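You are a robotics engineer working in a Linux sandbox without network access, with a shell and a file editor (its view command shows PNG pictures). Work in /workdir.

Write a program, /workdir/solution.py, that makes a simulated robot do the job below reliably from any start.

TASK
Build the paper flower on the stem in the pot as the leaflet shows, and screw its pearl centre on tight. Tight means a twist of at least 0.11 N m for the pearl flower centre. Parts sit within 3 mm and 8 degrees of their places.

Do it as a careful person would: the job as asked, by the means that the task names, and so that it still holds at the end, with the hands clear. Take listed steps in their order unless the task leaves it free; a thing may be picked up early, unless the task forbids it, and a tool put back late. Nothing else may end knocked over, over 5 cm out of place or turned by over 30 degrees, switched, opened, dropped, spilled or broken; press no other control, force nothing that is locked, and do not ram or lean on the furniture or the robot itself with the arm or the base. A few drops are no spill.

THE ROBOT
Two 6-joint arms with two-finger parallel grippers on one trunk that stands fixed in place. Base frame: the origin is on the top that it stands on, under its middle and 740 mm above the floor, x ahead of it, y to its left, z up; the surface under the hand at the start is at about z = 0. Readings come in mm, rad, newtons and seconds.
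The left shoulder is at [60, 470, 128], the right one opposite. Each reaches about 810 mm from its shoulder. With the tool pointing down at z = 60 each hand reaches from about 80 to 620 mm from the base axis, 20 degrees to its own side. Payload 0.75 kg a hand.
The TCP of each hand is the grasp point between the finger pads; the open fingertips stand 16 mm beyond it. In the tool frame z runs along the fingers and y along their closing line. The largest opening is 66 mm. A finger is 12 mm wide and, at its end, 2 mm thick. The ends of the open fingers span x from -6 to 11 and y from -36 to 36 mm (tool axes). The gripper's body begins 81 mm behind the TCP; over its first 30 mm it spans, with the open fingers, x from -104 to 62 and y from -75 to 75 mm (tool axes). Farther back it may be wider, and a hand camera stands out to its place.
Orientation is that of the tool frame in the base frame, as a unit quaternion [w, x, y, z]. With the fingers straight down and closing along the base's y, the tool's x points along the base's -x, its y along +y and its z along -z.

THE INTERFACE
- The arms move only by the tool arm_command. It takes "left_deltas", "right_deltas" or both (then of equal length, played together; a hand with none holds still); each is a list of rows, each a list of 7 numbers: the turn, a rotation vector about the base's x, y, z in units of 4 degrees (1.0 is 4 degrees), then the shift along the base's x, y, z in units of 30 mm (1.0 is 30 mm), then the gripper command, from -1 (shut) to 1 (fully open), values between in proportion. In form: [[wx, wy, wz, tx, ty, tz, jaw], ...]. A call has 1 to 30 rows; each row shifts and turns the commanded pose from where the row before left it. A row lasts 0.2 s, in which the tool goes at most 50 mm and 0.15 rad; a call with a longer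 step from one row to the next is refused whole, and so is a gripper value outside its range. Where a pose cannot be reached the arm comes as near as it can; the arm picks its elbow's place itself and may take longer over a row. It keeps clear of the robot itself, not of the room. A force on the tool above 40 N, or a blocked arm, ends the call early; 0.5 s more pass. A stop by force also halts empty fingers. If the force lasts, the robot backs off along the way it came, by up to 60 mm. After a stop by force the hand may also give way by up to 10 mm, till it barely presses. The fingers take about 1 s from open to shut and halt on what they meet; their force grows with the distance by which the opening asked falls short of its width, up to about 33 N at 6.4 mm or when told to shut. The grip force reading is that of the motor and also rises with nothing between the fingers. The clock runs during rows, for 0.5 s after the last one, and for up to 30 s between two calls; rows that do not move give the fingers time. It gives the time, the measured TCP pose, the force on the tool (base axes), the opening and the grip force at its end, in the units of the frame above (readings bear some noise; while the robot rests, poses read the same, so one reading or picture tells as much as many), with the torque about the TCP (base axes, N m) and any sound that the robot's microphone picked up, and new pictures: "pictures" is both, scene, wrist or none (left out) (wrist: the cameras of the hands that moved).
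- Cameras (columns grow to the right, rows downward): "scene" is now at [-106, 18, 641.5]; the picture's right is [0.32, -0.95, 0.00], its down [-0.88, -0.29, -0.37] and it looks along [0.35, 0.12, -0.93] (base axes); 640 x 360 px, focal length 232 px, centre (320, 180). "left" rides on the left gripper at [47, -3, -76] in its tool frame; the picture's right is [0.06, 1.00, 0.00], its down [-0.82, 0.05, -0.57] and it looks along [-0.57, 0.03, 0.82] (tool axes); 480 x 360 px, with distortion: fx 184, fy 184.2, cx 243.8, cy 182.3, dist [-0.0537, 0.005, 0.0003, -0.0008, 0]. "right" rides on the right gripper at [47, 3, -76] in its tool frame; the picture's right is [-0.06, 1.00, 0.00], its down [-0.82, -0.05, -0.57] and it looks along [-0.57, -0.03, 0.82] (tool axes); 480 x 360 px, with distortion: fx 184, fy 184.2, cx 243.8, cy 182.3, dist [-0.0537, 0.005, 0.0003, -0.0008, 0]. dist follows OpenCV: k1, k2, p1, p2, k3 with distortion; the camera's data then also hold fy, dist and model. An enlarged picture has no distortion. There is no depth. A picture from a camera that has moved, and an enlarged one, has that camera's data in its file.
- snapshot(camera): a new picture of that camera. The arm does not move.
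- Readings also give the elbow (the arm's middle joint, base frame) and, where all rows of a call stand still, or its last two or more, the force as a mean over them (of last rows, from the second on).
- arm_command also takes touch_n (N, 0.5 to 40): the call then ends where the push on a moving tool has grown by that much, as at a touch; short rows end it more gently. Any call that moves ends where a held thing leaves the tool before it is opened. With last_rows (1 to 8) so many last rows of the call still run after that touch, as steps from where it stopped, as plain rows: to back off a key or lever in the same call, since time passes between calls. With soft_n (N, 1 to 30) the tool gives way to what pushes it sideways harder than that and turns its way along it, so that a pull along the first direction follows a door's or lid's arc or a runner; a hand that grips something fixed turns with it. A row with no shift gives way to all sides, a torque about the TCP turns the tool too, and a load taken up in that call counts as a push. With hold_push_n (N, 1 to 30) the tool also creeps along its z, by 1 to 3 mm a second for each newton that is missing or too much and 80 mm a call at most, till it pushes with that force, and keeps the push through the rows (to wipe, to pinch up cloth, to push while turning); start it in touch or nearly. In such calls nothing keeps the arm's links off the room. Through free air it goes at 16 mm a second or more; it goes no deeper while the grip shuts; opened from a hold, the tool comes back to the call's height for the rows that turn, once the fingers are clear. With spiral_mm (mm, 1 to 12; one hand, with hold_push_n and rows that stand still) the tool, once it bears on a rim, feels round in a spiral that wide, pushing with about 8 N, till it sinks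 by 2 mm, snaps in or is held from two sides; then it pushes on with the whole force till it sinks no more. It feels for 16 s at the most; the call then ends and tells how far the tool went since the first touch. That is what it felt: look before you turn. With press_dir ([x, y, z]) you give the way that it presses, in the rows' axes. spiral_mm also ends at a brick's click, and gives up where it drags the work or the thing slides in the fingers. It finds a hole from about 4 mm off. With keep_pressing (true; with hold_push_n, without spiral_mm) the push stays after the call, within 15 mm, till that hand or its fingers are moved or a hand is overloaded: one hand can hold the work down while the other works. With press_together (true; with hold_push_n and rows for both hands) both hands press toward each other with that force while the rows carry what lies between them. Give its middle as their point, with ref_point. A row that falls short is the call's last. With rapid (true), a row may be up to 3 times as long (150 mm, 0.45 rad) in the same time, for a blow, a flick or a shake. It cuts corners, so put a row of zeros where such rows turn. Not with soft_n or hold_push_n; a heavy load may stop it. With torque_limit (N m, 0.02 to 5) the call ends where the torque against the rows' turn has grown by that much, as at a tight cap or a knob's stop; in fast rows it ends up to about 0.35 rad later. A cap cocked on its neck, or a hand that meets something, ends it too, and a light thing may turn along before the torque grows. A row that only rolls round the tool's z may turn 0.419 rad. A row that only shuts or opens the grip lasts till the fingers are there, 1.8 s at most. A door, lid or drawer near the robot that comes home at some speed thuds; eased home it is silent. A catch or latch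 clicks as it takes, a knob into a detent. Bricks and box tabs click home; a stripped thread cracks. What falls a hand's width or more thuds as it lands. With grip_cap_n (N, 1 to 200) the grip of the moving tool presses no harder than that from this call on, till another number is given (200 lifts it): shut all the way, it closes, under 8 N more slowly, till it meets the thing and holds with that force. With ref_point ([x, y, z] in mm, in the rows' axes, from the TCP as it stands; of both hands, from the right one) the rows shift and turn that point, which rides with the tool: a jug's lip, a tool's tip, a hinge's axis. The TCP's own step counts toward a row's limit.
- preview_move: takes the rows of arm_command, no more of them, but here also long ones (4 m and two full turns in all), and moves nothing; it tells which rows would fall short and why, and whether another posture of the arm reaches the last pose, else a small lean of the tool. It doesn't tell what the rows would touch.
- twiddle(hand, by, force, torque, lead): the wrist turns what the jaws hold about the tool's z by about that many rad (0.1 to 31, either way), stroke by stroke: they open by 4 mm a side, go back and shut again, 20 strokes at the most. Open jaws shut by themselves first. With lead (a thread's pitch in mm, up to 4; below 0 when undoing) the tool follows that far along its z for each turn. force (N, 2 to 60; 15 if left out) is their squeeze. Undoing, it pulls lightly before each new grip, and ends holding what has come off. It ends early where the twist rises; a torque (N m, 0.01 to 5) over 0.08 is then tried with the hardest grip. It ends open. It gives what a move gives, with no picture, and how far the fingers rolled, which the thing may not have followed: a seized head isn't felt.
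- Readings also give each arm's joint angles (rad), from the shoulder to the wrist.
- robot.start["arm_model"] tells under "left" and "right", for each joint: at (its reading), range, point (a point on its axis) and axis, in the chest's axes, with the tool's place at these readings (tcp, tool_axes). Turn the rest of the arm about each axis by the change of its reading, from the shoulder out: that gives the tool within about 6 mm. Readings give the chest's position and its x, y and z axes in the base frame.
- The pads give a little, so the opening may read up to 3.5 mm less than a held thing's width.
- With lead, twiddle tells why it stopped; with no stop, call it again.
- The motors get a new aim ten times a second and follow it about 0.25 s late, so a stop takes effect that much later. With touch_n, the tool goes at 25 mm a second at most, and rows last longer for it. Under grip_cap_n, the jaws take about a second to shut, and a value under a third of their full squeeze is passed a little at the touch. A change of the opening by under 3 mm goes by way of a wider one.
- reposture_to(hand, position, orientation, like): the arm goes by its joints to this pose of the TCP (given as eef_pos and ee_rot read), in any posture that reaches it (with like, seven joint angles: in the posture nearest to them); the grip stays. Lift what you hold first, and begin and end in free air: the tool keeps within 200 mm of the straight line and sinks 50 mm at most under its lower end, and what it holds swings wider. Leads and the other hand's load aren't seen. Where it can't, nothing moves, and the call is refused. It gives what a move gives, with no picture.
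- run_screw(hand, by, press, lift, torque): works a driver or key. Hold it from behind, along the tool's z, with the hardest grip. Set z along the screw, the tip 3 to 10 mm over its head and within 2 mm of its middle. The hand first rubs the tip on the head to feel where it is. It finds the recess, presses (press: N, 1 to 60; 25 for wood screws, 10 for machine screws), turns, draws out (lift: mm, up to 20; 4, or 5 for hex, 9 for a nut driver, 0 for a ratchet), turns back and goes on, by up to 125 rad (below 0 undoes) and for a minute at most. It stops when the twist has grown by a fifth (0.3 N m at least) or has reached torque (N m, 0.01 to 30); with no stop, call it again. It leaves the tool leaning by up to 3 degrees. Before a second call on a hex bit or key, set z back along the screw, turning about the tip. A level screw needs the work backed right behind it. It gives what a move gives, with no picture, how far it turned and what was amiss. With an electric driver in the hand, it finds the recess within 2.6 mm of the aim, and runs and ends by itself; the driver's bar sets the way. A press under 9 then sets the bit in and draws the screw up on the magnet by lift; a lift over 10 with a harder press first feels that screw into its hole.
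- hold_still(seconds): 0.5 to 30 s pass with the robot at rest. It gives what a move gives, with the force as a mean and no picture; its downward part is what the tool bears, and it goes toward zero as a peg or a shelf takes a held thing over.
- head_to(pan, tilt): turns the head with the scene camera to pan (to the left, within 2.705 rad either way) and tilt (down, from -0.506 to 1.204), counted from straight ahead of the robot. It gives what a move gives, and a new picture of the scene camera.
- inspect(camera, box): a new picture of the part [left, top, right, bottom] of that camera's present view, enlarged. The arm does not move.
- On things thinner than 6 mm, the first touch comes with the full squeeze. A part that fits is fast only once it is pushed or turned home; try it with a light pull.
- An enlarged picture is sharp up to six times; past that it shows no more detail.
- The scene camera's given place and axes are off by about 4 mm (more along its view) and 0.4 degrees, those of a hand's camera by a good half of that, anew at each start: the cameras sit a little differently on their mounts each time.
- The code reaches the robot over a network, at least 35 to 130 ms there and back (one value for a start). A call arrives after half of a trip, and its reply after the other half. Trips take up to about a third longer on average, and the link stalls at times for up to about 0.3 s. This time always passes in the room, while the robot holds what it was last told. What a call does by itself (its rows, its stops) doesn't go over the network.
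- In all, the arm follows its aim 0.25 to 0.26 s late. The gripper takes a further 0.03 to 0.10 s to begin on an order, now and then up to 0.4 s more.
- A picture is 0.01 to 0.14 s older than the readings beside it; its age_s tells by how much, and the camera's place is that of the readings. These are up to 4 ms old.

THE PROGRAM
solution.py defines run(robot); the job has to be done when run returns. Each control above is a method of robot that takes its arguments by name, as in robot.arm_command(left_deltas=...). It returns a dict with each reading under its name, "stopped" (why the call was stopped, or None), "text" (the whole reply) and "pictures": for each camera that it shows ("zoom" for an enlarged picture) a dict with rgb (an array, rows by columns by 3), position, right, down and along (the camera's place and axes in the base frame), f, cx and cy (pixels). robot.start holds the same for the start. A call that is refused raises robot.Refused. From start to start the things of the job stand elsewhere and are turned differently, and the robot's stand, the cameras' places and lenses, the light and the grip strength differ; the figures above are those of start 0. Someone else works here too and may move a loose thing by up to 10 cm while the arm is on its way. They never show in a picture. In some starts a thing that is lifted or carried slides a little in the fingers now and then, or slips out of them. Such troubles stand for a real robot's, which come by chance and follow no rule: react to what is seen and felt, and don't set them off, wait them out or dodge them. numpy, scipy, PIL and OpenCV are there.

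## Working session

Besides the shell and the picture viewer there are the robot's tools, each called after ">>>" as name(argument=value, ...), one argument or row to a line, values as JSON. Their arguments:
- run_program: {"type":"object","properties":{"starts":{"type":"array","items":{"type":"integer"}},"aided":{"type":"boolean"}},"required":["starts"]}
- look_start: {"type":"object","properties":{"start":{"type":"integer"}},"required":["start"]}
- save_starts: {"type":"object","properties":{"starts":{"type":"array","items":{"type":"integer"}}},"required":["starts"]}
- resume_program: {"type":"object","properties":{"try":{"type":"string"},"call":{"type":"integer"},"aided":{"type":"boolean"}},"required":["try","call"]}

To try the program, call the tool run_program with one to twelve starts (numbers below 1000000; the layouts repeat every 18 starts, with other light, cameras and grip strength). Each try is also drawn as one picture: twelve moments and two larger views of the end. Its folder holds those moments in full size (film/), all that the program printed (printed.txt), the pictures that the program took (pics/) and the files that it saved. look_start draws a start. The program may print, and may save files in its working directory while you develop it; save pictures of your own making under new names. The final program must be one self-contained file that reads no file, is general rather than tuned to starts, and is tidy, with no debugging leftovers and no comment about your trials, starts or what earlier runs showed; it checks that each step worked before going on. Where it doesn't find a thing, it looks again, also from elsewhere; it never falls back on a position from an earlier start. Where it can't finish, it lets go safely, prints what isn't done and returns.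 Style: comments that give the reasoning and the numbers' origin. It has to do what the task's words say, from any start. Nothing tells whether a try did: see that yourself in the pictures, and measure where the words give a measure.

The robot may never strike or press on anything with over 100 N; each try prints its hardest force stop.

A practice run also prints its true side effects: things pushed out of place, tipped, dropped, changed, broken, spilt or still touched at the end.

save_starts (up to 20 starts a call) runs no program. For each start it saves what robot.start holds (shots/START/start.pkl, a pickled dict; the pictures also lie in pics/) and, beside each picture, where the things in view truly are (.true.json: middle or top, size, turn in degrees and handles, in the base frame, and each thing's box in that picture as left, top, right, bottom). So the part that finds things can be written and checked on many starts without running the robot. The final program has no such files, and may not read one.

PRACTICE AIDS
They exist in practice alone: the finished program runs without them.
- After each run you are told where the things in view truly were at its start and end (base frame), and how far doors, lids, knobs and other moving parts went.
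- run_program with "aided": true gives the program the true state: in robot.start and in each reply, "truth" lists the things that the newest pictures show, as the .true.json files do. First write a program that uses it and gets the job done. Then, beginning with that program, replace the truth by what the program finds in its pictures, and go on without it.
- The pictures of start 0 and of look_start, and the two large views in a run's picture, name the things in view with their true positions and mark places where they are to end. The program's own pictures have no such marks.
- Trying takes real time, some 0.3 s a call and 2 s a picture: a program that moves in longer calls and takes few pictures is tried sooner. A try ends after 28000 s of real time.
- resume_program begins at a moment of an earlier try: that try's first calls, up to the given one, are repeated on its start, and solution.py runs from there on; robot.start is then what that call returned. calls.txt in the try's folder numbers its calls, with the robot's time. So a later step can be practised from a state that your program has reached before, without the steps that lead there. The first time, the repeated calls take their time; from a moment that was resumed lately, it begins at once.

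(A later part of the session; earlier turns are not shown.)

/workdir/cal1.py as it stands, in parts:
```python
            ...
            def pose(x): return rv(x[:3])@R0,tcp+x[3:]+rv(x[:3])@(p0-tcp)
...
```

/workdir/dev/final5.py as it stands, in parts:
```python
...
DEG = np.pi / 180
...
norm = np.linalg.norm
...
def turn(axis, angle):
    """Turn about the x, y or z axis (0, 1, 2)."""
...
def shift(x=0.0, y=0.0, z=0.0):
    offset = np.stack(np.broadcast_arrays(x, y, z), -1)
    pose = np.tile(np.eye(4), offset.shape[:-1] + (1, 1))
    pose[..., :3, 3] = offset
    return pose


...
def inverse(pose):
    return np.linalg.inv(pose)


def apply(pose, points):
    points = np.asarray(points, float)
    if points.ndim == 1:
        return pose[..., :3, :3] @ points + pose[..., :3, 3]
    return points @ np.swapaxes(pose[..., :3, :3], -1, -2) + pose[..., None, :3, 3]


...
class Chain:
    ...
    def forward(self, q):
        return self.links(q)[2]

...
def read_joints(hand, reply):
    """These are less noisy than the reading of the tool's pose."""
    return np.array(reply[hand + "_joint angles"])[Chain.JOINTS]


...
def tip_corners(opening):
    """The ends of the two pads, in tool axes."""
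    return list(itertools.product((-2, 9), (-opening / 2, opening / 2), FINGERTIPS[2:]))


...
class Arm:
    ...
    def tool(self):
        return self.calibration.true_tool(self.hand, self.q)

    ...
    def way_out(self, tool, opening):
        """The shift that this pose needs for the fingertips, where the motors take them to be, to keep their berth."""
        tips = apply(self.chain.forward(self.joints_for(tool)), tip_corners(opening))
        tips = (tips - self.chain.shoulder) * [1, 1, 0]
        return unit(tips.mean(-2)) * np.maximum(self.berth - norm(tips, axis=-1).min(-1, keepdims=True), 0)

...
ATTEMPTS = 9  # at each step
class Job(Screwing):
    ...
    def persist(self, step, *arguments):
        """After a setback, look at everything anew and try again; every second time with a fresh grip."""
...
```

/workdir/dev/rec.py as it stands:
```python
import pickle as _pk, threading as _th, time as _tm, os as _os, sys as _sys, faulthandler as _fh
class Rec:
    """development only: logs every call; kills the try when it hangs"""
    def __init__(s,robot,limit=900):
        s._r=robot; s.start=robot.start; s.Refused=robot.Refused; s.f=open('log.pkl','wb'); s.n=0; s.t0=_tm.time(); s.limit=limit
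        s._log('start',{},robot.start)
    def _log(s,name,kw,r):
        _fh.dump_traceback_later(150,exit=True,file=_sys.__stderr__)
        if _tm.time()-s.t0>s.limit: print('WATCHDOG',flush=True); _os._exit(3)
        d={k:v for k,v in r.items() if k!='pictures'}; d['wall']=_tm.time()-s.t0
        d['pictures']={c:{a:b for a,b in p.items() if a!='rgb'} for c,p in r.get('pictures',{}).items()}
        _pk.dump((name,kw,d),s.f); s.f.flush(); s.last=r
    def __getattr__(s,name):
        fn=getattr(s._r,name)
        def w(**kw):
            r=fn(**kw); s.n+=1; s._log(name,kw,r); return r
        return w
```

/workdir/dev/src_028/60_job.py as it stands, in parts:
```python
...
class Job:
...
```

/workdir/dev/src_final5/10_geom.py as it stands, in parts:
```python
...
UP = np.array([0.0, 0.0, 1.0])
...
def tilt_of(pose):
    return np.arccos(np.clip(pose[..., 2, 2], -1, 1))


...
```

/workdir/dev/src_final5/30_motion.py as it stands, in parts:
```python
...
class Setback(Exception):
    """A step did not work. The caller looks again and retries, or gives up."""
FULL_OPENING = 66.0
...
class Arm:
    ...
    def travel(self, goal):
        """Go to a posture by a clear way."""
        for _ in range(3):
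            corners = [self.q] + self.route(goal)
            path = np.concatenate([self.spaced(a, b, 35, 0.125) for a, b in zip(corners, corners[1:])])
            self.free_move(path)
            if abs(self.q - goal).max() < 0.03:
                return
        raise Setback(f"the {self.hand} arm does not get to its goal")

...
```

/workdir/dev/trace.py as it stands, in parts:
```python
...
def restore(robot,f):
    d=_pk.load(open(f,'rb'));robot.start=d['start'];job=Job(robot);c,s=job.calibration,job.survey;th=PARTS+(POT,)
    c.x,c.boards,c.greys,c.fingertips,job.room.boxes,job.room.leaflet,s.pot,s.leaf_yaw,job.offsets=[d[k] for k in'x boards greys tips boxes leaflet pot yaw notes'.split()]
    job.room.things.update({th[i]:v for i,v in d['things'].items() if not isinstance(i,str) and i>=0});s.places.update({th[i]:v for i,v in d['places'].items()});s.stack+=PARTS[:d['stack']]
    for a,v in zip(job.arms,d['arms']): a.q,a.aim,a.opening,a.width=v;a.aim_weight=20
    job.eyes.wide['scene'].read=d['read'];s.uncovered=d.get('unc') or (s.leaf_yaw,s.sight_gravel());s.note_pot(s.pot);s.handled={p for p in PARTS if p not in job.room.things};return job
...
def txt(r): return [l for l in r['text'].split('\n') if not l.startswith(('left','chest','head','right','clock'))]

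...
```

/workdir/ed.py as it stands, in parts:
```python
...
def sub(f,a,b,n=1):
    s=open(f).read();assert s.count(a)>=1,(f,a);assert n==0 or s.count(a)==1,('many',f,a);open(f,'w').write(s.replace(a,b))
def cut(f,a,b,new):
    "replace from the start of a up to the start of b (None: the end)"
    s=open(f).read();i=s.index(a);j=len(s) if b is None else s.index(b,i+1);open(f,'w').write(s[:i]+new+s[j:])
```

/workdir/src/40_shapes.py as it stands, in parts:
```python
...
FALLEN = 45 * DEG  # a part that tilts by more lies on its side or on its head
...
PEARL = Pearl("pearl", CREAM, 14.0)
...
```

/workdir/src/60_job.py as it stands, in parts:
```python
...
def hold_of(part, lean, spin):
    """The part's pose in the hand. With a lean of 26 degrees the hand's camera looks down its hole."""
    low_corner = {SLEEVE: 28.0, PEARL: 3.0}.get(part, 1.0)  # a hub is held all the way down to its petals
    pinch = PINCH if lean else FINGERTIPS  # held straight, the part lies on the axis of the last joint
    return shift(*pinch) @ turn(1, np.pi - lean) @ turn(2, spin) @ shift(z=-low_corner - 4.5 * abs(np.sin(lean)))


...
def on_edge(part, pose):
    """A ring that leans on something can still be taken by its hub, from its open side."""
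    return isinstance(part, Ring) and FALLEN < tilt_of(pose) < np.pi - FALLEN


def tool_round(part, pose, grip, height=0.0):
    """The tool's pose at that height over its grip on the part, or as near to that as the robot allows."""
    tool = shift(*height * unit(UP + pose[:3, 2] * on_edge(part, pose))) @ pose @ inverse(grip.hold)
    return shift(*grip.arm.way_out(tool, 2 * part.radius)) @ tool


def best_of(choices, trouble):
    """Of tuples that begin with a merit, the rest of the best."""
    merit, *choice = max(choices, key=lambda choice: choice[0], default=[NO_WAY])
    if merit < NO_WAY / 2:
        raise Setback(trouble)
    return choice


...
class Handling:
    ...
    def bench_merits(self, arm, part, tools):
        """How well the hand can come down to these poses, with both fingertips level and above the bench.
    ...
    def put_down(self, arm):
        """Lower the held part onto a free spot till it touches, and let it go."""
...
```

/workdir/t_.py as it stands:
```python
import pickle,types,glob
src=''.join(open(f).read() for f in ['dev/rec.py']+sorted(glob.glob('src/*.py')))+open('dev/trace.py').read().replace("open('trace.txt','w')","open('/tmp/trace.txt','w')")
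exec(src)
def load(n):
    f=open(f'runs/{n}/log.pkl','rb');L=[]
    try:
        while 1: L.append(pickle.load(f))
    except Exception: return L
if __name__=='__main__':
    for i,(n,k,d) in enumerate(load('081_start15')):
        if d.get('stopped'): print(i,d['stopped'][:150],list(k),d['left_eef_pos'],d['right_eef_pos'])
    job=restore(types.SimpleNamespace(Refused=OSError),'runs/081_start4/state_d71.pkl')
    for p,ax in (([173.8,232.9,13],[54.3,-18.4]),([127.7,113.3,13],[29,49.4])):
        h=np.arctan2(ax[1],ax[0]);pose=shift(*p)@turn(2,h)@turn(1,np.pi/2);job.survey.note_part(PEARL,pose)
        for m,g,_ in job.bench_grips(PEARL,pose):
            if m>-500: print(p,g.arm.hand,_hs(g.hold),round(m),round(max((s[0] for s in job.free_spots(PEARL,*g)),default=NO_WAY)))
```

```bash
cd /workdir && R=runs/082_start12; n=$(grep -n "STATE 7" $R/trace.txt | tail -1 | cut -d: -f1); tail -n +$n $R/trace.txt | grep -vE "pot_turn|Covered|Thread|purple ring q|set_opening [1-9]" | cut -c1-165 | head -36; cat > t2_.py <<'EOF'
from t_ import *
for r in ('082_start12','082_start6'):
  for i,(n,k,d) in enumerate(load(r)):
    if d.get('stopped') or 'as far as the arm' in d.get('text',''):
        h=list(k)[0][:-7];print(r,i,[l[:230] for l in txt(d) if 'row' in l][:1],d[h+'_eef_pos'],d[h+'_force'],d[h+'_joint angles'],d[h+'_gripper_width'])
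EOF
./py t2_.py; for d in runs/*_start{12,30,48,66,84}; do echo $d $(grep -c . $d/printed.txt) $(grep -ci "pearl\b.*\(fingers\|lies\)\|that far" $d/printed.txt) $(tail -1 $d/printed.txt | cut -c1-30); done 2>/dev/null
```

```text
[732 0s] STATE 7 call 732
[733 0s]   rec scene pearl q0.75 [ 123.3 -366.9    0.7] ax[-1.5  3. ] tilt 3.4 yaw 16.7 o281
[733 0s] choose_grip None
[733 0s] choose_grip pick pearl right [-0.8  0.  20.6] lean 36.0 side 0.0 spin -30.0
[735 0s]   pearl q0.89 [ 124.3 -366.    -0.7] ax[-2.3  1.9] tilt 3.0 yaw 4.4 moved [ 1.1  0.8 -1.4] o282
[736 1027s] SETBACK the right arm was stopped: it cannot go that far
[743 0s]   rec scene pearl q0.73 [ 123.2 -366.8    0.9] ax[-1.7  3. ] tilt 3.5 yaw 18.0 o285
[744 0s]   rec scene pearl q0.74 [ 123.2 -366.8    0.8] ax[-1.7  3.1] tilt 3.5 yaw 16.7 o286
[744 0s] choose_grip None
[744 0s] choose_grip pick pearl right [-0.8  0.  20.6] lean 36.0 side 0.0 spin -60.0
[746 0s]   pearl q0.93 [ 123.8 -366.5   -0.8] ax[0.3 4.4] tilt 4.4 yaw 29.1 moved [ 0.5  0.3 -1.6] o287
[748 1043s] glide right to [ 129.4 -344.2   37.3] miss [ 1.4  1.6 -0.4] F[1.4, 0.6, -0.8]
[749 0s]   pearl q0.97 [ 123.9 -365.3    0.1] ax[0.5 0.4] tilt 0.7 yaw 29.0 moved [0.1 1.2 0.9] o288
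[751 1046s] glide right to [ 129.1 -344.9   17.1] miss [ 0.6 -0.7 -0.5] F[0.8, 2.4, -0.5]
[751 1046s] feed True 0.5,-0.7,-193/0
[752 1047s] settle miss [-0.2 -0.3 -0.8]
[752 1047s] feed True -0.2,-0.3,-193/0
[752 1047s] settle miss [-0.2 -0.3 -0.8]
[753 1049s] set_opening 0 -> 0.0 25.7N
[753 1049s] SETBACK the pearl is not in the fingers
[762 0s]   rec scene pearl q0.77 [ 126.2 -376.     3. ] ax[-2.6  3.3] tilt 4.2 yaw 19.5 o291
[763 0s]   rec scene pearl q0.77 [ 126.  -375.6    3.5] ax[-2.4  2.9] tilt 3.8 yaw -5.2 o292
[763 0s] choose_grip None
[763 0s] choose_grip pick pearl right [-0.8  0.  20.6] lean 36.0 side 0.0 spin -60.0
[765 0s]   pearl q0.88 [ 127.4 -377.4   -0.4] ax[1.2 5.3] tilt 5.4 yaw -10.7 moved [ 1.4 -1.7 -4. ] o293
[767 1069s] glide right to [ 141.5 -357.7   37.6] miss [-0.5  1.1  0.2] F[-1.5, -1.8, -1.4]
[768 0s]   pearl q0.94 [ 127.4 -375.6    0.4] ax[0.3 0.2] tilt 0.4 yaw -9.9 moved [0.1 1.8 0.9] o294
[770 1072s] glide right to [ 140.4 -358.2   17.5] miss [ 0.4  0.5 -0.7] F[-0.4, -0.1, -0.4]
[770 1072s] feed True 0.4,0.4,-193/0
[770 1072s] settle miss [ 0.4  0.4 -0.7]
[770 1072s] feed True 0.4,0.4,-193/0
[770 1072s] settle miss [ 0.4  0.4 -0.7]
[771 1073s] set_opening 0 -> 0.0 25.5N
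[771 1073s] SETBACK the pearl is not in the fingers
[780 0s]   rec scene pearl q0.79 [ 118.7 -379.9    5.5] ax[-3.8  4.6] tilt 6.0 yaw 20.3 o297
[781 0s]   rec scene pearl q0.81 [ 118.5 -379.6    6.1] ax[-4.   4.7] tilt 6.2 yaw 19.0 o298
082_start12 736 [] [134.0, -349.3, 55.0] [0.8, 2.0, 4.1] [0.881, -0.059, 0.0, 2.417, 0.101, 1.391, 0.134] 61.1
082_start6 362 [] [493.1, 56.1, 190.4] [-3.0, 2.2, 1.2] [0.529, 1.016, 0.0, 0.222, 0.785, 1.745, 3.032] 65.9
082_start6 364 ['stopped in row 5 (left hand): the force on the tool passed its limit at 40 N (the readings are from after the stop); the commanded pose is now the measured one'] [500.4, 123.8, 301.7] [7.4, -3.2, 6.5] [0.445, 0.841, 0.0, 0.122, 0.696, 1.861, 2.714] 65.9
082_start6 365 ['stopped in row 6 (left hand): the force on the tool passed its limit at 40 N (the readings are from after the stop); the commanded pose is now the measured one'] [500.9, 178.7, 333.6] [24.6, -7.9, 23.0] [0.37, 0.766, 0.0, 0.11, 0.653, 1.963, 2.431] 65.9
082_start6 366 ['stopped in row 5 (left hand): the force on the tool passed its limit at 40 N (the readings are from after the stop); the commanded pose is now the measured one'] [500.2, 228.5, 358.8] [-0.2, 0.3, 0.2] [0.295, 0.679, 0.0, 0.15, 0.609, 2.021, 2.115] 65.9
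082_start6 367 ['stopped in row 4 (left hand): the force on the tool passed its limit at 40 N (the readings are from after the stop); the commanded pose is now the measured one'] [492.8, 258.9, 368.1] [4.0, 0.1, 5.4] [0.255, 0.654, 0.0, 0.133, 0.583, 2.103, 1.957] 65.9
082_start6 368 ['stopped in row 4 (left hand): the force on the tool passed its limit at 40 N (the readings are from after the stop); the commanded pose is now the measured one'] [479.6, 296.5, 386.6] [10.4, -2.6, 15.8] [0.202, 0.604, 0.0, 0.126, 0.555, 2.185, 1.742] 65.9
runs/081_start12 12 0 Not done: the pearl is not scr
runs/082_start12 13 6 Not done: the pearl is not scr
runs/035_start30 1 0 Done: all eight parts are on t
runs/039_start48 13 10 Not done: the pearl is not scr
runs/040_start48 1 0 dict_keys(['stopped', 'text',
runs/041_start48 0 0
runs/042_start48 18 0 The hands are not clear yet: n
runs/047_start48 1 0 /workdir/runs/042_start48/stat
runs/048_start48 1 0 /workdir/runs/039_start48/stat
runs/058_start66 1 0 Done: all eight parts are on t
runs/068_start84 2 0 Done: all eight parts are on t
```

```bash
cd /workdir && cat > t2_.py <<'EOF'
from t_ import *
from t_ import _hs,_ps
L=load('082_start12');print([l[:400] for l in txt(L[736][2])][:3])
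print([l[:400] for l in txt(load('082_start6')[362][2])][:3])
job=restore(types.SimpleNamespace(Refused=OSError),'runs/082_start12/state_7.pkl');arm=job.arms[1]
print(arm.chain.limits.round(2).tolist(),arm.chain.crank)
for lean in (24,30,36,42):
  out=[]
  for h in range(40,82,6):
    hold=hold_of(PEARL,lean*DEG,0);tool=shift(124,-365.5,0)@turn(2,h*DEG)@inverse(hold)
    out.append('%d: %.1f/%.0f'%(h,norm(arm.way_out(tool,27)),job.bench_merits(arm,PEARL,tool[None])[0]))
  print(lean,out,tool[:3,3])
d=L[736][2];print(np.array(L[736][1]['right_deltas']).round(2).tolist());print(L[735][2].get('right_eef_pos'),L[734][2].get('right_eef_pos'),d['right_ee_rot'])
q=read_joints('right',d);T=arm.chain.forward(q)
for o in (27,61,66): print(o,norm((apply(T,tip_corners(o))-arm.chain.shoulder)[:,:2],axis=1))
EOF
./py t2_.py; for r in 058_start66 047_start48 048_start48; do grep -A12 "pick pearl" runs/$r/trace.txt 2>/dev/null | grep -E "pick pearl|grasp|SETB|set_opening 0" | head -5 | cut -c1-120; done
```

```text
[]
[]
[[-3.05, 3.05], [-1.82, 1.22], [0.03, 3.11], [-3.05, 3.05], [-1.83, 2.2], [-3.05, 3.05]] 0.1957954360181236
24 ['40: 4.8/-1005', '46: 3.7/-1003', '52: 2.6/-1001', '58: 1.3/-1000', '64: 2.5/-1001', '70: 4.1/-1003', '76: 5.6/-1006'] [ 126.1 -357.    18.4]
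30 ['40: 4.6/15', '46: 3.5/19', '52: 2.3/21', '58: 1.1/23', '64: 2.3/21', '70: 3.9/19', '76: 5.5/15'] [ 126.5 -355.6   17.9]
36 ['40: 4.3/16', '46: 3.2/18', '52: 2.1/20', '58: 0.9/22', '64: 2.0/20', '70: 3.7/18', '76: 5.2/15'] [ 126.8 -354.4   17.1]
42 ['40: 4.0/12', '46: 3.0/13', '52: 1.9/15', '58: 0.7/17', '64: 1.7/15', '70: 3.4/13', '76: 5.0/11'] [ 127.  -353.3   16.2]
[[0.08, -0.1, -0.71, 0.04, 0.03, -0.31, 0.85], [0.06, -0.05, -0.63, 0.02, -0.02, -0.33, 0.85], [0.06, -0.05, -0.63, 0.02, -0.02, -0.33, 0.85], [0.06, -0.05, -0.62, 0.02, -0.02, -0.33, 0.85], [0.06, -0.05, -0.62, 0.02, -0.02, -0.33, 0.85], [0.0, -0.0, 0.0, 0.0, 0.0, 0.0, 0.85]]
None [130.6, -347.5, 87.6] [-0.282, -0.325, 0.896, -0.106]
27 [130.5 139.5 121.8 131.4]
61 [127.5 147.4 118.6 139.7]
66 [127.3 148.7 118.3 141.1]
[6 0s] choose_grip pick pearl right [-0.1  0.  20.5] lean 30.0 side 0.0 spin -30.0
[16 512s] set_opening 0 -> 26.5 30.6N
[16 512s] grasp [-0.7 -0.  21.6] lean 29.9 side 0.0 spin -30.3 w26.5
```

```bash
cd /workdir && cat > e_.py <<'EOF'
from ed import *
f='src/60_job.py'
cut(f,"def tool_round(","def best_of(",'''def tool_round(part, pose, grip, height=0.0):
    """The tool's pose at that height over its grip on the part, or as near to that as the robot allows.
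    Next to the arm's foot the hand turns, so that both fingertips get equally far."""
    before_petals = min(height, 15) * pose[:3, 2] * on_edge(part, pose)
    turns = turn(2, np.array(sorted(range(-30, 31, 3), key=abs)) * DEG)
    tools = shift(*height * UP + before_petals) @ pose @ turns @ inverse(grip.hold)
    shut, wide = (grip.arm.way_out(tools, opening) for opening in (2 * part.radius, FULL_OPENING))
    best = norm(shut + wide, axis=1).argmin() if tilt_of(pose) < FALLEN else 0
    return shift(*shut[best]) @ tools[best]


''')
f='src/30_motion.py'
sub(f,'''        """Go to a posture by a clear way."""
''','''        """Go to a posture by a clear way."""
        if goal[2] - self.chain.crank < 0.18:  # an elbow that is straighter may tip over to the wrong side
            raise Setback(f"the {self.hand} arm cannot reach that far")
''')
EOF
./py e_.py; awk 'length>120' src/*.py; grep -n "def solve" -A24 src/10_geom.py; cat > dev/foot.py <<'EOF'
def run(robot):
    robot=_R[0]=Rec(robot,500);job=Job(robot);s=job.survey
    job.persist(s.calibrate);job.persist(s.take_stock)
    global ATTEMPTS;ATTEMPTS=3
    arm=job.persist(job.fetch,PEARL);print('held',arm.width)
    job.put_down(arm)
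EOF
./b.sh foot
```

```text
125:    def solve(self, tool):
126-        """Joint angles with the elbow up and the wrist bent forward. Out of reach, the elbow comes out straight."""
127-        reach = tool[..., :3, 3] - tool[..., :3, 2] * self.hand - self.shoulder
128-        heading = np.arctan2(reach[..., 1], reach[..., 0])
129-        cosine = ((reach ** 2).sum(-1) - self.upper ** 2 - self.fore ** 2) / (2 * self.upper * self.fore)
130-        bend = np.arccos(np.clip(cosine, -1, 1))
131-        lean = (np.arctan2(norm(reach[..., :2], axis=-1), reach[..., 2])
132-                - np.arctan2(self.fore * np.sin(bend), self.upper + self.fore * np.cos(bend)))
133-        rest = turn(1, -lean - bend) @ turn(2, -heading) @ tool
134-        return np.stack([self.sense * heading, lean - self.crank, bend + self.crank,
135-                         self.sense * np.arctan2(rest[..., 1, 2], rest[..., 0, 2]), tilt_of(rest),
136-                         self.sense * np.arctan2(rest[..., 2, 1], -rest[..., 2, 0])], -1)
137-
138-    def levers(self, q):
139-        """How far the weight hangs out beyond the shoulder and the elbow, in metres."""
140-        elbow, wrist, tool = self.links(q)
141-        out = turn(2, self.sense * np.asarray(q)[..., 0])[..., :3, 0]
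142-        hand = (wrist + tool[..., :3, 3]) / 2
143-        fore = ((wrist + hand) / 2 - elbow) * out
144-        return np.stack([((elbow - self.shoulder) * out + 0.6 * fore).sum(-1), fore.sum(-1)], -1) / 1000
145-
146-    def wrist_levers(self, q):
147-        """How fast the hand's direction sinks with the forearm's roll and with the wrist's bend."""
148-        q = np.moveaxis(np.asarray(q, float), -1, 0)
149-        pitch = q[1] + q[2]
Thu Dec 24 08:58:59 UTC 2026
```

>>> run_program(
  starts=[12,30,48,66],
  aided=true,
)

```text
start 12: the program ran to its end; ended at 183 s after 113 calls; force stops 0; side effects: none; picture: runs/083_start12/film.png
truly, at the start (base frame, mm): weighted flower pot middle [266.0, 9.0, 99.0], turned -91.0 degrees; green paper leaf pair middle [416.0, -126.0, 18.0], turned 27.0 degrees; green stem sleeve middle [274.0, 352.0, 29.0], turned -162.0 degrees; teal paper calyx middle [391.0, -366.0, 12.0], turned 32.0 degrees; large purple petal ring middle [366.0, 170.0, 21.0], turned -92.0 degrees; pink petal ring middle [111.0, 240.0, 12.0], turned 166.0 degrees; small white petal ring middle [105.0, -133.0, 7.0], turned 119.0 degrees; yellow stamen ring middle [90.0, 130.0, 6.0], turned -158.0 degrees; pearl flower centre middle [125.0, -364.0, 12.0], turned 15.0 degrees; petal board middle [352.0, 260.0, 3.0], turned -92.0 degrees; leaf board middle [350.0, -244.0, 3.0], turned -87.0 degrees; flower leaflet middle [625.0, -2.0, 133.0], turned -91.0 degrees; orange t-shirt middle [297.0, 537.0, 40.0], its own corners (two of the hem, then the upper outer ends) [[378.0, 556.0, 11.0], [298.0, 570.0, 6.0], [224.0, 604.0, 6.0], [329.0, 459.0, 11.0]], the middle of its top edge [217.0, 499.0, 16.0], 19% lying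 open; t-shirt tray middle [383.0, 543.0, 23.0], turned -90.0 degrees
truly, at the end (base frame, mm): weighted flower pot middle [266.0, 9.0, 99.0], turned -91.0 degrees; green paper leaf pair middle [416.0, -126.0, 18.0], turned 27.0 degrees; green stem sleeve middle [274.0, 352.0, 29.0], turned -162.0 degrees; teal paper calyx middle [391.0, -366.0, 12.0], turned 32.0 degrees; large purple petal ring middle [366.0, 170.0, 21.0], turned -92.0 degrees; pink petal ring middle [111.0, 240.0, 12.0], turned 166.0 degrees; small white petal ring middle [105.0, -133.0, 7.0], turned 119.0 degrees; yellow stamen ring middle [90.0, 130.0, 6.0], turned -158.0 degrees; pearl flower centre middle [407.0, 321.0, 18.0], turned -44.0 degrees; petal board middle [352.0, 260.0, 3.0], turned -92.0 degrees; t-shirt tray middle [383.0, 543.0, 23.0], turned -90.0 degrees; blue t-shirt middle [467.0, 549.0, 34.0], its own corners (two of the hem, then the upper outer ends) [[514.0, 572.0, 6.0], [501.0, 512.0, 5.0], [480.0, 470.0, 5.0], [436.0, 579.0, 5.0]], the middle of its top edge [480.0, 493.0, 33.0], 19% lying open; orange t-shirt middle [297.0, 537.0, 40.0], its own corners (two of the hem, then the upper outer ends) [[378.0, 556.0, 11.0], [298.0, 570.0, 6.0], [224.0, 604.0, 6.0], [329.0, 459.0, 11.0]], the middle of its top edge [217.0, 499.0, 16.0], 19% lying open; flower leaflet middle [625.0, -2.0, 133.0], turned -91.0 degrees; leaf board middle [350.0, -244.0, 3.0], turned -87.0 degrees
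held 26.0

start 30: the program ran to its end; ended at 192 s after 116 calls; force stops 0; side effects: none; picture: runs/083_start30/film.png
truly, at the start (base frame, mm): weighted flower pot middle [266.0, 9.0, 99.0], turned -91.0 degrees; green paper leaf pair middle [416.0, -126.0, 18.0], turned 27.0 degrees; green stem sleeve middle [274.0, 352.0, 29.0], turned -162.0 degrees; teal paper calyx middle [391.0, -366.0, 12.0], turned 32.0 degrees; large purple petal ring middle [366.0, 170.0, 21.0], turned -92.0 degrees; pink petal ring middle [111.0, 240.0, 12.0], turned 166.0 degrees; small white petal ring middle [105.0, -133.0, 7.0], turned 119.0 degrees; yellow stamen ring middle [90.0, 130.0, 6.0], turned -158.0 degrees; pearl flower centre middle [125.0, -364.0, 12.0], turned 15.0 degrees; petal board middle [352.0, 260.0, 3.0], turned -92.0 degrees; leaf board middle [350.0, -244.0, 3.0], turned -87.0 degrees; flower leaflet middle [625.0, -2.0, 133.0], turned -91.0 degrees
truly, at the end (base frame, mm): weighted flower pot middle [266.0, 9.0, 99.0], turned -91.0 degrees; green paper leaf pair middle [416.0, -126.0, 18.0], turned 27.0 degrees; green stem sleeve middle [274.0, 352.0, 29.0], turned -162.0 degrees; teal paper calyx middle [391.0, -366.0, 12.0], turned 32.0 degrees; large purple petal ring middle [366.0, 170.0, 21.0], turned -92.0 degrees; pink petal ring middle [111.0, 240.0, 12.0], turned 166.0 degrees; small white petal ring middle [105.0, -133.0, 7.0], turned 119.0 degrees; yellow stamen ring middle [90.0, 130.0, 6.0], turned -158.0 degrees; pearl flower centre middle [407.0, 320.0, 18.0], turned 134.0 degrees; petal board middle [352.0, 260.0, 3.0], turned -92.0 degrees; t-shirt tray middle [383.0, 543.0, 23.0], turned -90.0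 degrees; blue t-shirt middle [467.0, 549.0, 34.0], its own corners (two of the hem, then the upper outer ends) [[514.0, 572.0, 6.0], [501.0, 512.0, 5.0], [480.0, 470.0, 5.0], [436.0, 579.0, 5.0]], the middle of its top edge [480.0, 493.0, 33.0], 19% lying open; orange t-shirt middle [297.0, 537.0, 40.0], its own corners (two of the hem, then the upper outer ends) [[378.0, 556.0, 11.0], [298.0, 570.0, 6.0], [224.0, 604.0, 6.0], [329.0, 459.0, 11.0]], the middle of its top edge [217.0, 499.0, 16.0], 19% lying open; flower leaflet middle [625.0, -2.0, 133.0], turned -91.0 degrees; leaf board middle [350.0, -244.0, 3.0], turned -87.0 degrees
held 26.2

start 48: the program ran to its end; ended at 179 s after 113 calls; force stops 0; side effects: none; picture: runs/083_start48/film.png
truly, at the start (base frame, mm): weighted flower pot middle [266.0, 9.0, 99.0], turned -91.0 degrees; green paper leaf pair middle [416.0, -126.0, 18.0], turned 27.0 degrees; green stem sleeve middle [274.0, 352.0, 29.0], turned -162.0 degrees; teal paper calyx middle [391.0, -366.0, 12.0], turned 32.0 degrees; large purple petal ring middle [366.0, 170.0, 21.0], turned -92.0 degrees; pink petal ring middle [111.0, 240.0, 12.0], turned 166.0 degrees; small white petal ring middle [105.0, -133.0, 7.0], turned 119.0 degrees; yellow stamen ring middle [90.0, 130.0, 6.0], turned -158.0 degrees; pearl flower centre middle [125.0, -364.0, 12.0], turned 15.0 degrees; leaf board middle [350.0, -244.0, 3.0], turned -87.0 degrees; petal board middle [352.0, 260.0, 3.0], turned -92.0 degrees; flower leaflet middle [625.0, -2.0, 133.0], turned -91.0 degrees
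truly, at the end (base frame, mm): weighted flower pot middle [266.0, 9.0, 99.0], turned -91.0 degrees; green paper leaf pair middle [416.0, -126.0, 18.0], turned 27.0 degrees; green stem sleeve middle [274.0, 352.0, 29.0], turned -162.0 degrees; teal paper calyx middle [391.0, -366.0, 12.0], turned 32.0 degrees; large purple petal ring middle [366.0, 170.0, 21.0], turned -92.0 degrees; pink petal ring middle [111.0, 240.0, 12.0], turned 166.0 degrees; small white petal ring middle [105.0, -133.0, 7.0], turned 119.0 degrees; yellow stamen ring middle [90.0, 130.0, 6.0], turned -158.0 degrees; pearl flower centre middle [407.0, 321.0, 18.0], turned 170.0 degrees; petal board middle [352.0, 260.0, 3.0], turned -92.0 degrees; t-shirt tray middle [383.0, 543.0, 23.0], turned -90.0 degrees; blue t-shirt middle [467.0, 549.0, 34.0], its own corners (two of the hem, then the upper outer ends) [[514.0, 572.0, 6.0], [501.0, 512.0, 5.0], [480.0, 470.0, 5.0], [436.0, 579.0, 5.0]], the middle of its top edge [480.0, 493.0, 33.0], 19% lying open; orange t-shirt middle [297.0, 537.0, 40.0], its own corners (two of the hem, then the upper outer ends) [[378.0, 556.0, 11.0], [298.0, 570.0, 6.0], [224.0, 604.0, 6.0], [329.0, 459.0, 11.0]], the middle of its top edge [217.0, 499.0, 16.0], 19% lying open; flower leaflet middle [625.0, -2.0, 133.0], turned -91.0 degrees; leaf board middle [350.0, -244.0, 3.0], turned -87.0 degrees
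held 26.5

start 66: the program ran to its end; ended at 177 s after 114 calls; force stops 0; side effects: none; picture: runs/083_start66/film.png
truly, at the start (base frame, mm): weighted flower pot middle [266.0, 9.0, 99.0], turned -91.0 degrees; green paper leaf pair middle [416.0, -126.0, 18.0], turned 27.0 degrees; green stem sleeve middle [274.0, 352.0, 29.0], turned -162.0 degrees; teal paper calyx middle [391.0, -366.0, 12.0], turned 32.0 degrees; large purple petal ring middle [366.0, 170.0, 21.0], turned -92.0 degrees; pink petal ring middle [111.0, 240.0, 12.0], turned 166.0 degrees; small white petal ring middle [105.0, -133.0, 7.0], turned 119.0 degrees; yellow stamen ring middle [90.0, 130.0, 6.0], turned -158.0 degrees; pearl flower centre middle [125.0, -364.0, 12.0], turned 15.0 degrees; leaf board middle [350.0, -244.0, 3.0], turned -87.0 degrees; petal board middle [352.0, 260.0, 3.0], turned -92.0 degrees; flower leaflet middle [625.0, -2.0, 133.0], turned -91.0 degrees; orange t-shirt middle [297.0, 537.0, 40.0], its own corners (two of the hem, then the upper outer ends) [[378.0, 556.0, 11.0], [298.0, 570.0, 6.0], [224.0, 604.0, 6.0], [329.0, 459.0, 11.0]], the middle of its top edge [217.0, 499.0, 16.0], 19% lying open
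truly, at the end (base frame, mm): weighted flower pot middle [266.0, 9.0, 99.0], turned -91.0 degrees; green paper leaf pair middle [416.0, -126.0, 18.0], turned 27.0 degrees; green stem sleeve middle [274.0, 352.0, 29.0], turned -162.0 degrees; teal paper calyx middle [391.0, -366.0, 12.0], turned 32.0 degrees; large purple petal ring middle [366.0, 170.0, 21.0], turned -92.0 degrees; pink petal ring middle [111.0, 240.0, 12.0], turned 166.0 degrees; small white petal ring middle [105.0, -133.0, 7.0], turned 119.0 degrees; yellow stamen ring middle [90.0, 130.0, 6.0], turned -158.0 degrees; pearl flower centre middle [408.0, 321.0, 18.0], turned -44.0 degrees; petal board middle [352.0, 260.0, 3.0], turned -92.0 degrees; t-shirt tray middle [383.0, 543.0, 23.0], turned -90.0 degrees; blue t-shirt middle [467.0, 549.0, 34.0], its own corners (two of the hem, then the upper outer ends) [[514.0, 572.0, 6.0], [501.0, 512.0, 5.0], [480.0, 470.0, 5.0], [436.0, 579.0, 5.0]], the middle of its top edge [480.0, 493.0, 33.0], 19% lying open; orange t-shirt middle [297.0, 537.0, 40.0], its own corners (two of the hem, then the upper outer ends) [[378.0, 556.0, 11.0], [298.0, 570.0, 6.0], [224.0, 604.0, 6.0], [329.0, 459.0, 11.0]], the middle of its top edge [217.0, 499.0, 16.0], 19% lying open; flower leaflet middle [625.0, -2.0, 133.0], turned -91.0 degrees; leaf board middle [350.0, -244.0, 3.0], turned -87.0 degrees
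held 26.3
```

```bash
cd /workdir && cat dev/src_final5/*.py > solution.py; for s in 12 30 48 66; do R=$(ls -d runs/*_start$s | tail -1); grep -E "pick pearl|grasp|SETB" $R/trace.txt | cut -c1-120; done
```

```text
[61 0s] choose_grip pick pearl right [-0.8  0.  20.6] lean 36.0 side 0.0 spin -30.0
[70 108s] grasp [-0.1 -0.  21.9] lean 36.1 side 0.2 spin -30.1 w26.0
[98 158s] grasp [ 3.   0.  18.7] lean -10.0 side -0.1 spin 149.9 w26.0
[61 0s] choose_grip pick pearl right [-0.8  0.  20.6] lean 36.0 side 0.0 spin -30.0
[73 117s] grasp [-2.2  0.  21.3] lean 36.6 side -0.0 spin -30.5 w26.2
[102 169s] grasp [ 2.5 -0.  18.3] lean -10.0 side 0.1 spin -0.4 w26.2
[62 0s] choose_grip pick pearl right [-0.8  0.  20.6] lean 36.0 side 0.0 spin -30.0
[70 107s] grasp [-0.5 -0.  21.2] lean 35.8 side 0.1 spin -59.8 w26.3
[100 158s] grasp [ 2.3  0.  19.2] lean -10.0 side -0.1 spin -0.1 w26.5
[60 0s] choose_grip pick pearl right [-0.8  0.  20.6] lean 36.0 side 0.0 spin -60.0
[70 101s] grasp [-0.7 -0.  21.5] lean 36.4 side 0.4 spin -59.9 w25.9
[100 154s] grasp [ 3.5  0.  20. ] lean -10.0 side -0.0 spin 149.8 w26.3
```

```bash
cd /workdir && awk 'length>120' src/*.py; ls src dev; wc -l src/*.py; cat src/*.py > dev/final6.py; mkdir -p dev/src_final6; cp src/*.py dev/src_final6/; ./py -m py_compile dev/final6.py && echo compiled; diff <(cat dev/src_final5/*.py) solution.py && echo "solution = final5"
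```

```text
dev:
aims.py
al.py
base0.py
cal_6.pkl
calls.py
depth.py
drop.py
drop2.py
far.py
final2.py
final3.py
final4.py
final5.py
foot.py
full.py
grips.py
guard.py
hubs.pkl
hubs.py
kin0.py
landed.py
lift.py
meas.py
moves.py
odd.py
offline.py
perch.py
perch2.py
petals.py
probe91.py
pv.py
pv2.py
r91.py
rec.py
res.py
res2.py
seat.py
sl.py
slips.py
src_028
src_039
src_042
src_049
src_final1
src_final2
src_final3
src_final4
src_final5
stam.py
t1.py
t10.py
t11.py
t12.py
t2.py
t3.py
t4.py
t5.py
t6.py
t7.py
t8.py
t9.py
trace.py
tri.py
twist.py
tx.py
yaws.py

src:
00_head.py
10_geom.py
20_calib.py
30_motion.py
40_shapes.py
45_held.py
50_survey.py
60_job.py
70_screw.py
80_job.py
    15 src/00_head.py
   151 src/10_geom.py
   317 src/20_calib.py
   408 src/30_motion.py
   337 src/40_shapes.py
    98 src/45_held.py
   333 src/50_survey.py
   384 src/60_job.py
   161 src/70_screw.py
   120 src/80_job.py
  2324 total
compiled
solution = final5
```

```bash
cd /workdir && diff <(cat dev/src_final5/*.py) <(cat src/*.py)
```

```text
826a827,828
>         if goal[2] - self.chain.crank < 0.18:  # an elbow that is straighter may tip over to the wrong side
>             raise Setback(f"the {self.hand} arm cannot reach that far")
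1133c1135,1136
<         return (view.on_level(view.project(apply(pose, points)), centre[2]) - centre)[:, :2] / cell
---
>         level = view.on_level(view.project(apply(pose, points)), centre[2])
>         return np.clip(level - centre, -200, 200)[:, :2] / cell  # a ray near the horizon meets the plan very far off
1142c1145
<              for outline in outlines for colour, _, _ in outline}
---
>              for colour in {colour for outline in outlines for colour, _, _ in outline}}
1346a1350,1361
> def crossing(part, first, second):
>     """One picture hardly tells how far off a thing is. This is the first sighting, moved along its line of sight to
>     where that crosses the second's. None if they cross at under 24 degrees, or miss by more than the cameras err."""
>     middles = [apply(each.pose, part.middle) for each in (first, second)]
>     ray, other = unit(np.array(middles) - [first.view.eye, second.view.eye])
>     normal = np.cross(ray, other)
>     if norm(normal) < 0.4:
>         return None
>     along, _, miss = np.linalg.solve(np.c_[ray, other, unit(normal)], middles[1] - middles[0])
>     return first._replace(pose=shift(*along * ray) @ first.pose) if abs(miss) < 10 and abs(along) < 45 else None
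> 
> 
1473,1474c1488,1493
<     def sight_perched(self, part):
<         """A part that was dropped may have landed on the soil, on the leaves or in the topmost petals."""
---
>     def may_have_fallen(self, shape):
>         return shape in self.handled and shape not in self.stack
> 
>     def sight_perched(self, camera, part):
>         """A part that was dropped may lean on the pot, or have landed on the soil, on the leaves or in the topmost
>         petals. There it may lean on the stem, so steeply that only a hand's camera can make it out."""
1476c1495,1498
<         attitudes = part.attitudes() + [lean @ attitude for lean in tilts(35 * DEG, 8) for attitude in part.attitudes()
---
>         leans, spread = tilts(35 * DEG, 8), PERCHED
>         if camera in HANDS:
>             levels, leans, spread = [BOARD_TOP] + levels, leans + tilts(55 * DEG, 12) + tilts(75 * DEG, 16), LOOSE
>         attitudes = part.attitudes() + [lean @ attitude for lean in leans for attitude in part.attitudes()
1478c1500
<         view = self.eyes.zoom_on("scene", self.pot + UP * (levels[0] + levels[-1]) / 2, POT_RADIUS + part.span + 20)
---
>         view = self.eyes.zoom_on(camera, self.pot + UP * (levels[0] + levels[-1]) / 2, POT_RADIUS + part.span + 20)
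1480c1502
<                                POT_RADIUS, PERCHED) for z in levels]
---
>                                POT_RADIUS + part.span * (z < SOIL_TOP), spread) for z in levels]
1482a1505,1518
>     def sight_from_two_sides(self, part):
>         """The head and the hands look at the flower till two of their pictures agree on where a dropped part is."""
>         sightings = [self.sight_perched("scene", part)]
>         for arm in 5 * list(self.room.arms.values()):
>             if self.look_at(arm, self.pot + UP * seat_of(part), 260, (20, 50), 1):
>                 sightings.append(self.sight_perched(arm.hand, part))
>                 self.stand_back()
>             good = [each for each in sightings if each.quality > 0.6]  # so much a rough fit of a ring's edge can have
>             for pair in itertools.combinations(sorted(good, key=lambda each: -each.quality), 2):
>                 sighting = crossing(part, *pair)
>                 if sighting:
>                     return sighting
>         return None
> 
1486,1487c1522,1523
<         if shape in self.handled and shape not in self.stack:
<             perched = self.sight_perched(shape)
---
>         if self.may_have_fallen(shape):
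>             perched = self.sight_perched("scene", shape)
1493c1529
<         """If the head does not see the thing, the hands look for it from above."""
---
>         """If the head does not see the thing on the bench, the hands look for it: on the flower, then all round."""
1494a1531,1532
>         if self.may_have_fallen(shape) and not (sighting and apply(sighting.pose, shape.middle)[2] < SOIL_TOP):
>             sighting = self.sight_from_two_sides(shape)
1524c1562,1566
<         self.note_pot(self.find(marker, self.pot).pose[:3, 3])
---
>         try:
>             self.note_pot(self.find(marker, self.pot).pose[:3, 3])
>         except Setback:  # a dropped ring may cover it, while the leaves show that the pot has not moved
>             if not (self.stack and self.sight_leaves()):
>                 raise
1535,1536c1577,1578
<         """Once petals hide half of their outline, that is up to 4 degrees off. From then on, the gravel tells
<         how far the pot has turned since they showed in full."""
---
>         """Note which way they point, and tell whether they show. Once petals hide half of their outline, that is up
>         to 4 degrees off. From then on, the gravel tells how far the pot has turned since they showed in full."""
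1540c1582,1583
<         if leaves.quality > 0.3:
---
>         shown = leaves.quality > 0.3
>         if shown:
1546a1590
>         return shown
1641a1686,1690
> def on_edge(part, pose):
>     """A ring that leans on something can still be taken by its hub, from its open side."""
>     return isinstance(part, Ring) and FALLEN < tilt_of(pose) < np.pi - FALLEN
> 
> 
1643,1645c1692,1699
<     """The tool's pose at that height over its grip on the part, or as near to that as the robot allows."""
<     tool = shift(z=height) @ pose @ inverse(grip.hold)
<     return shift(*grip.arm.way_out(tool, 2 * part.radius)) @ tool
---
>     """The tool's pose at that height over its grip on the part, or as near to that as the robot allows.
>     Next to the arm's foot the hand turns, so that both fingertips get equally far."""
>     before_petals = min(height, 15) * pose[:3, 2] * on_edge(part, pose)
>     turns = turn(2, np.array(sorted(range(-30, 31, 3), key=abs)) * DEG)
>     tools = shift(*height * UP + before_petals) @ pose @ turns @ inverse(grip.hold)
>     shut, wide = (grip.arm.way_out(tools, opening) for opening in (2 * part.radius, FULL_OPENING))
>     best = norm(shut + wide, axis=1).argmin() if tilt_of(pose) < FALLEN else 0
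>     return shift(*shut[best]) @ tools[best]
1685c1739,1740
<         """How well the hand can come down to these poses, with both fingertips level and above the bench."""
---
>         """How well the hand can come down to these poses, with both fingertips level and above the bench.
>         If it leans by more than 66 degrees, its wrist no longer steers the fingertips sideways."""
1687a1743
>         merit = np.where(tools[..., 2, 2] < -0.4, merit, NO_WAY)
1755c1811
<         poses = (shift(*spots.T)[:, None] @ turn(2, HEADINGS[::5])).reshape(-1, 4, 4)
---
>         poses, holds = (shift(*spots.T)[:, None] @ turn(2, HEADINGS[::5])).reshape(-1, 4, 4), [hold]
1758c1814
<             # Taken square from the side, it can only be laid down again.
---
>             # Taken square from the side, it can only be laid down again, so that a leaning hand can take it.
1760a1817,1818
>             if hold[2, 2] <= 0.5:
>                 holds.append(shift(*PINCH) @ turn(1, -45 * DEG) @ shift(*-PINCH) @ hold)
1763c1821,1822
<         return zip(self.bench_merits(arm, part, poses @ inverse(hold)) - detour / 20, poses)
---
>         merit = np.min([self.bench_merits(arm, part, poses @ inverse(each)) for each in holds], 0)
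>         return zip(merit - detour / 20, poses)
1785c1844
<             holds = shift(z=-5 * fallen) @ holds_of(part, lean * DEG)
---
>             holds = shift(z=-5 * (fallen and not on_edge(part, pose))) @ holds_of(part, lean * DEG)
1887c1946
<         return grip if merit > least and tilt_of(pose) < FALLEN else None
---
>         return grip if merit > least and (tilt_of(pose) < FALLEN or on_edge(part, pose)) else None
```

```bash
cd /workdir && cat src/*.py > solution.py && ./py -m py_compile solution.py && md5sum solution.py dev/final6.py
```

```text
a9ed7cff9b98df01456af60ab568148f  solution.py
a9ed7cff9b98df01456af60ab568148f  dev/final6.py
```

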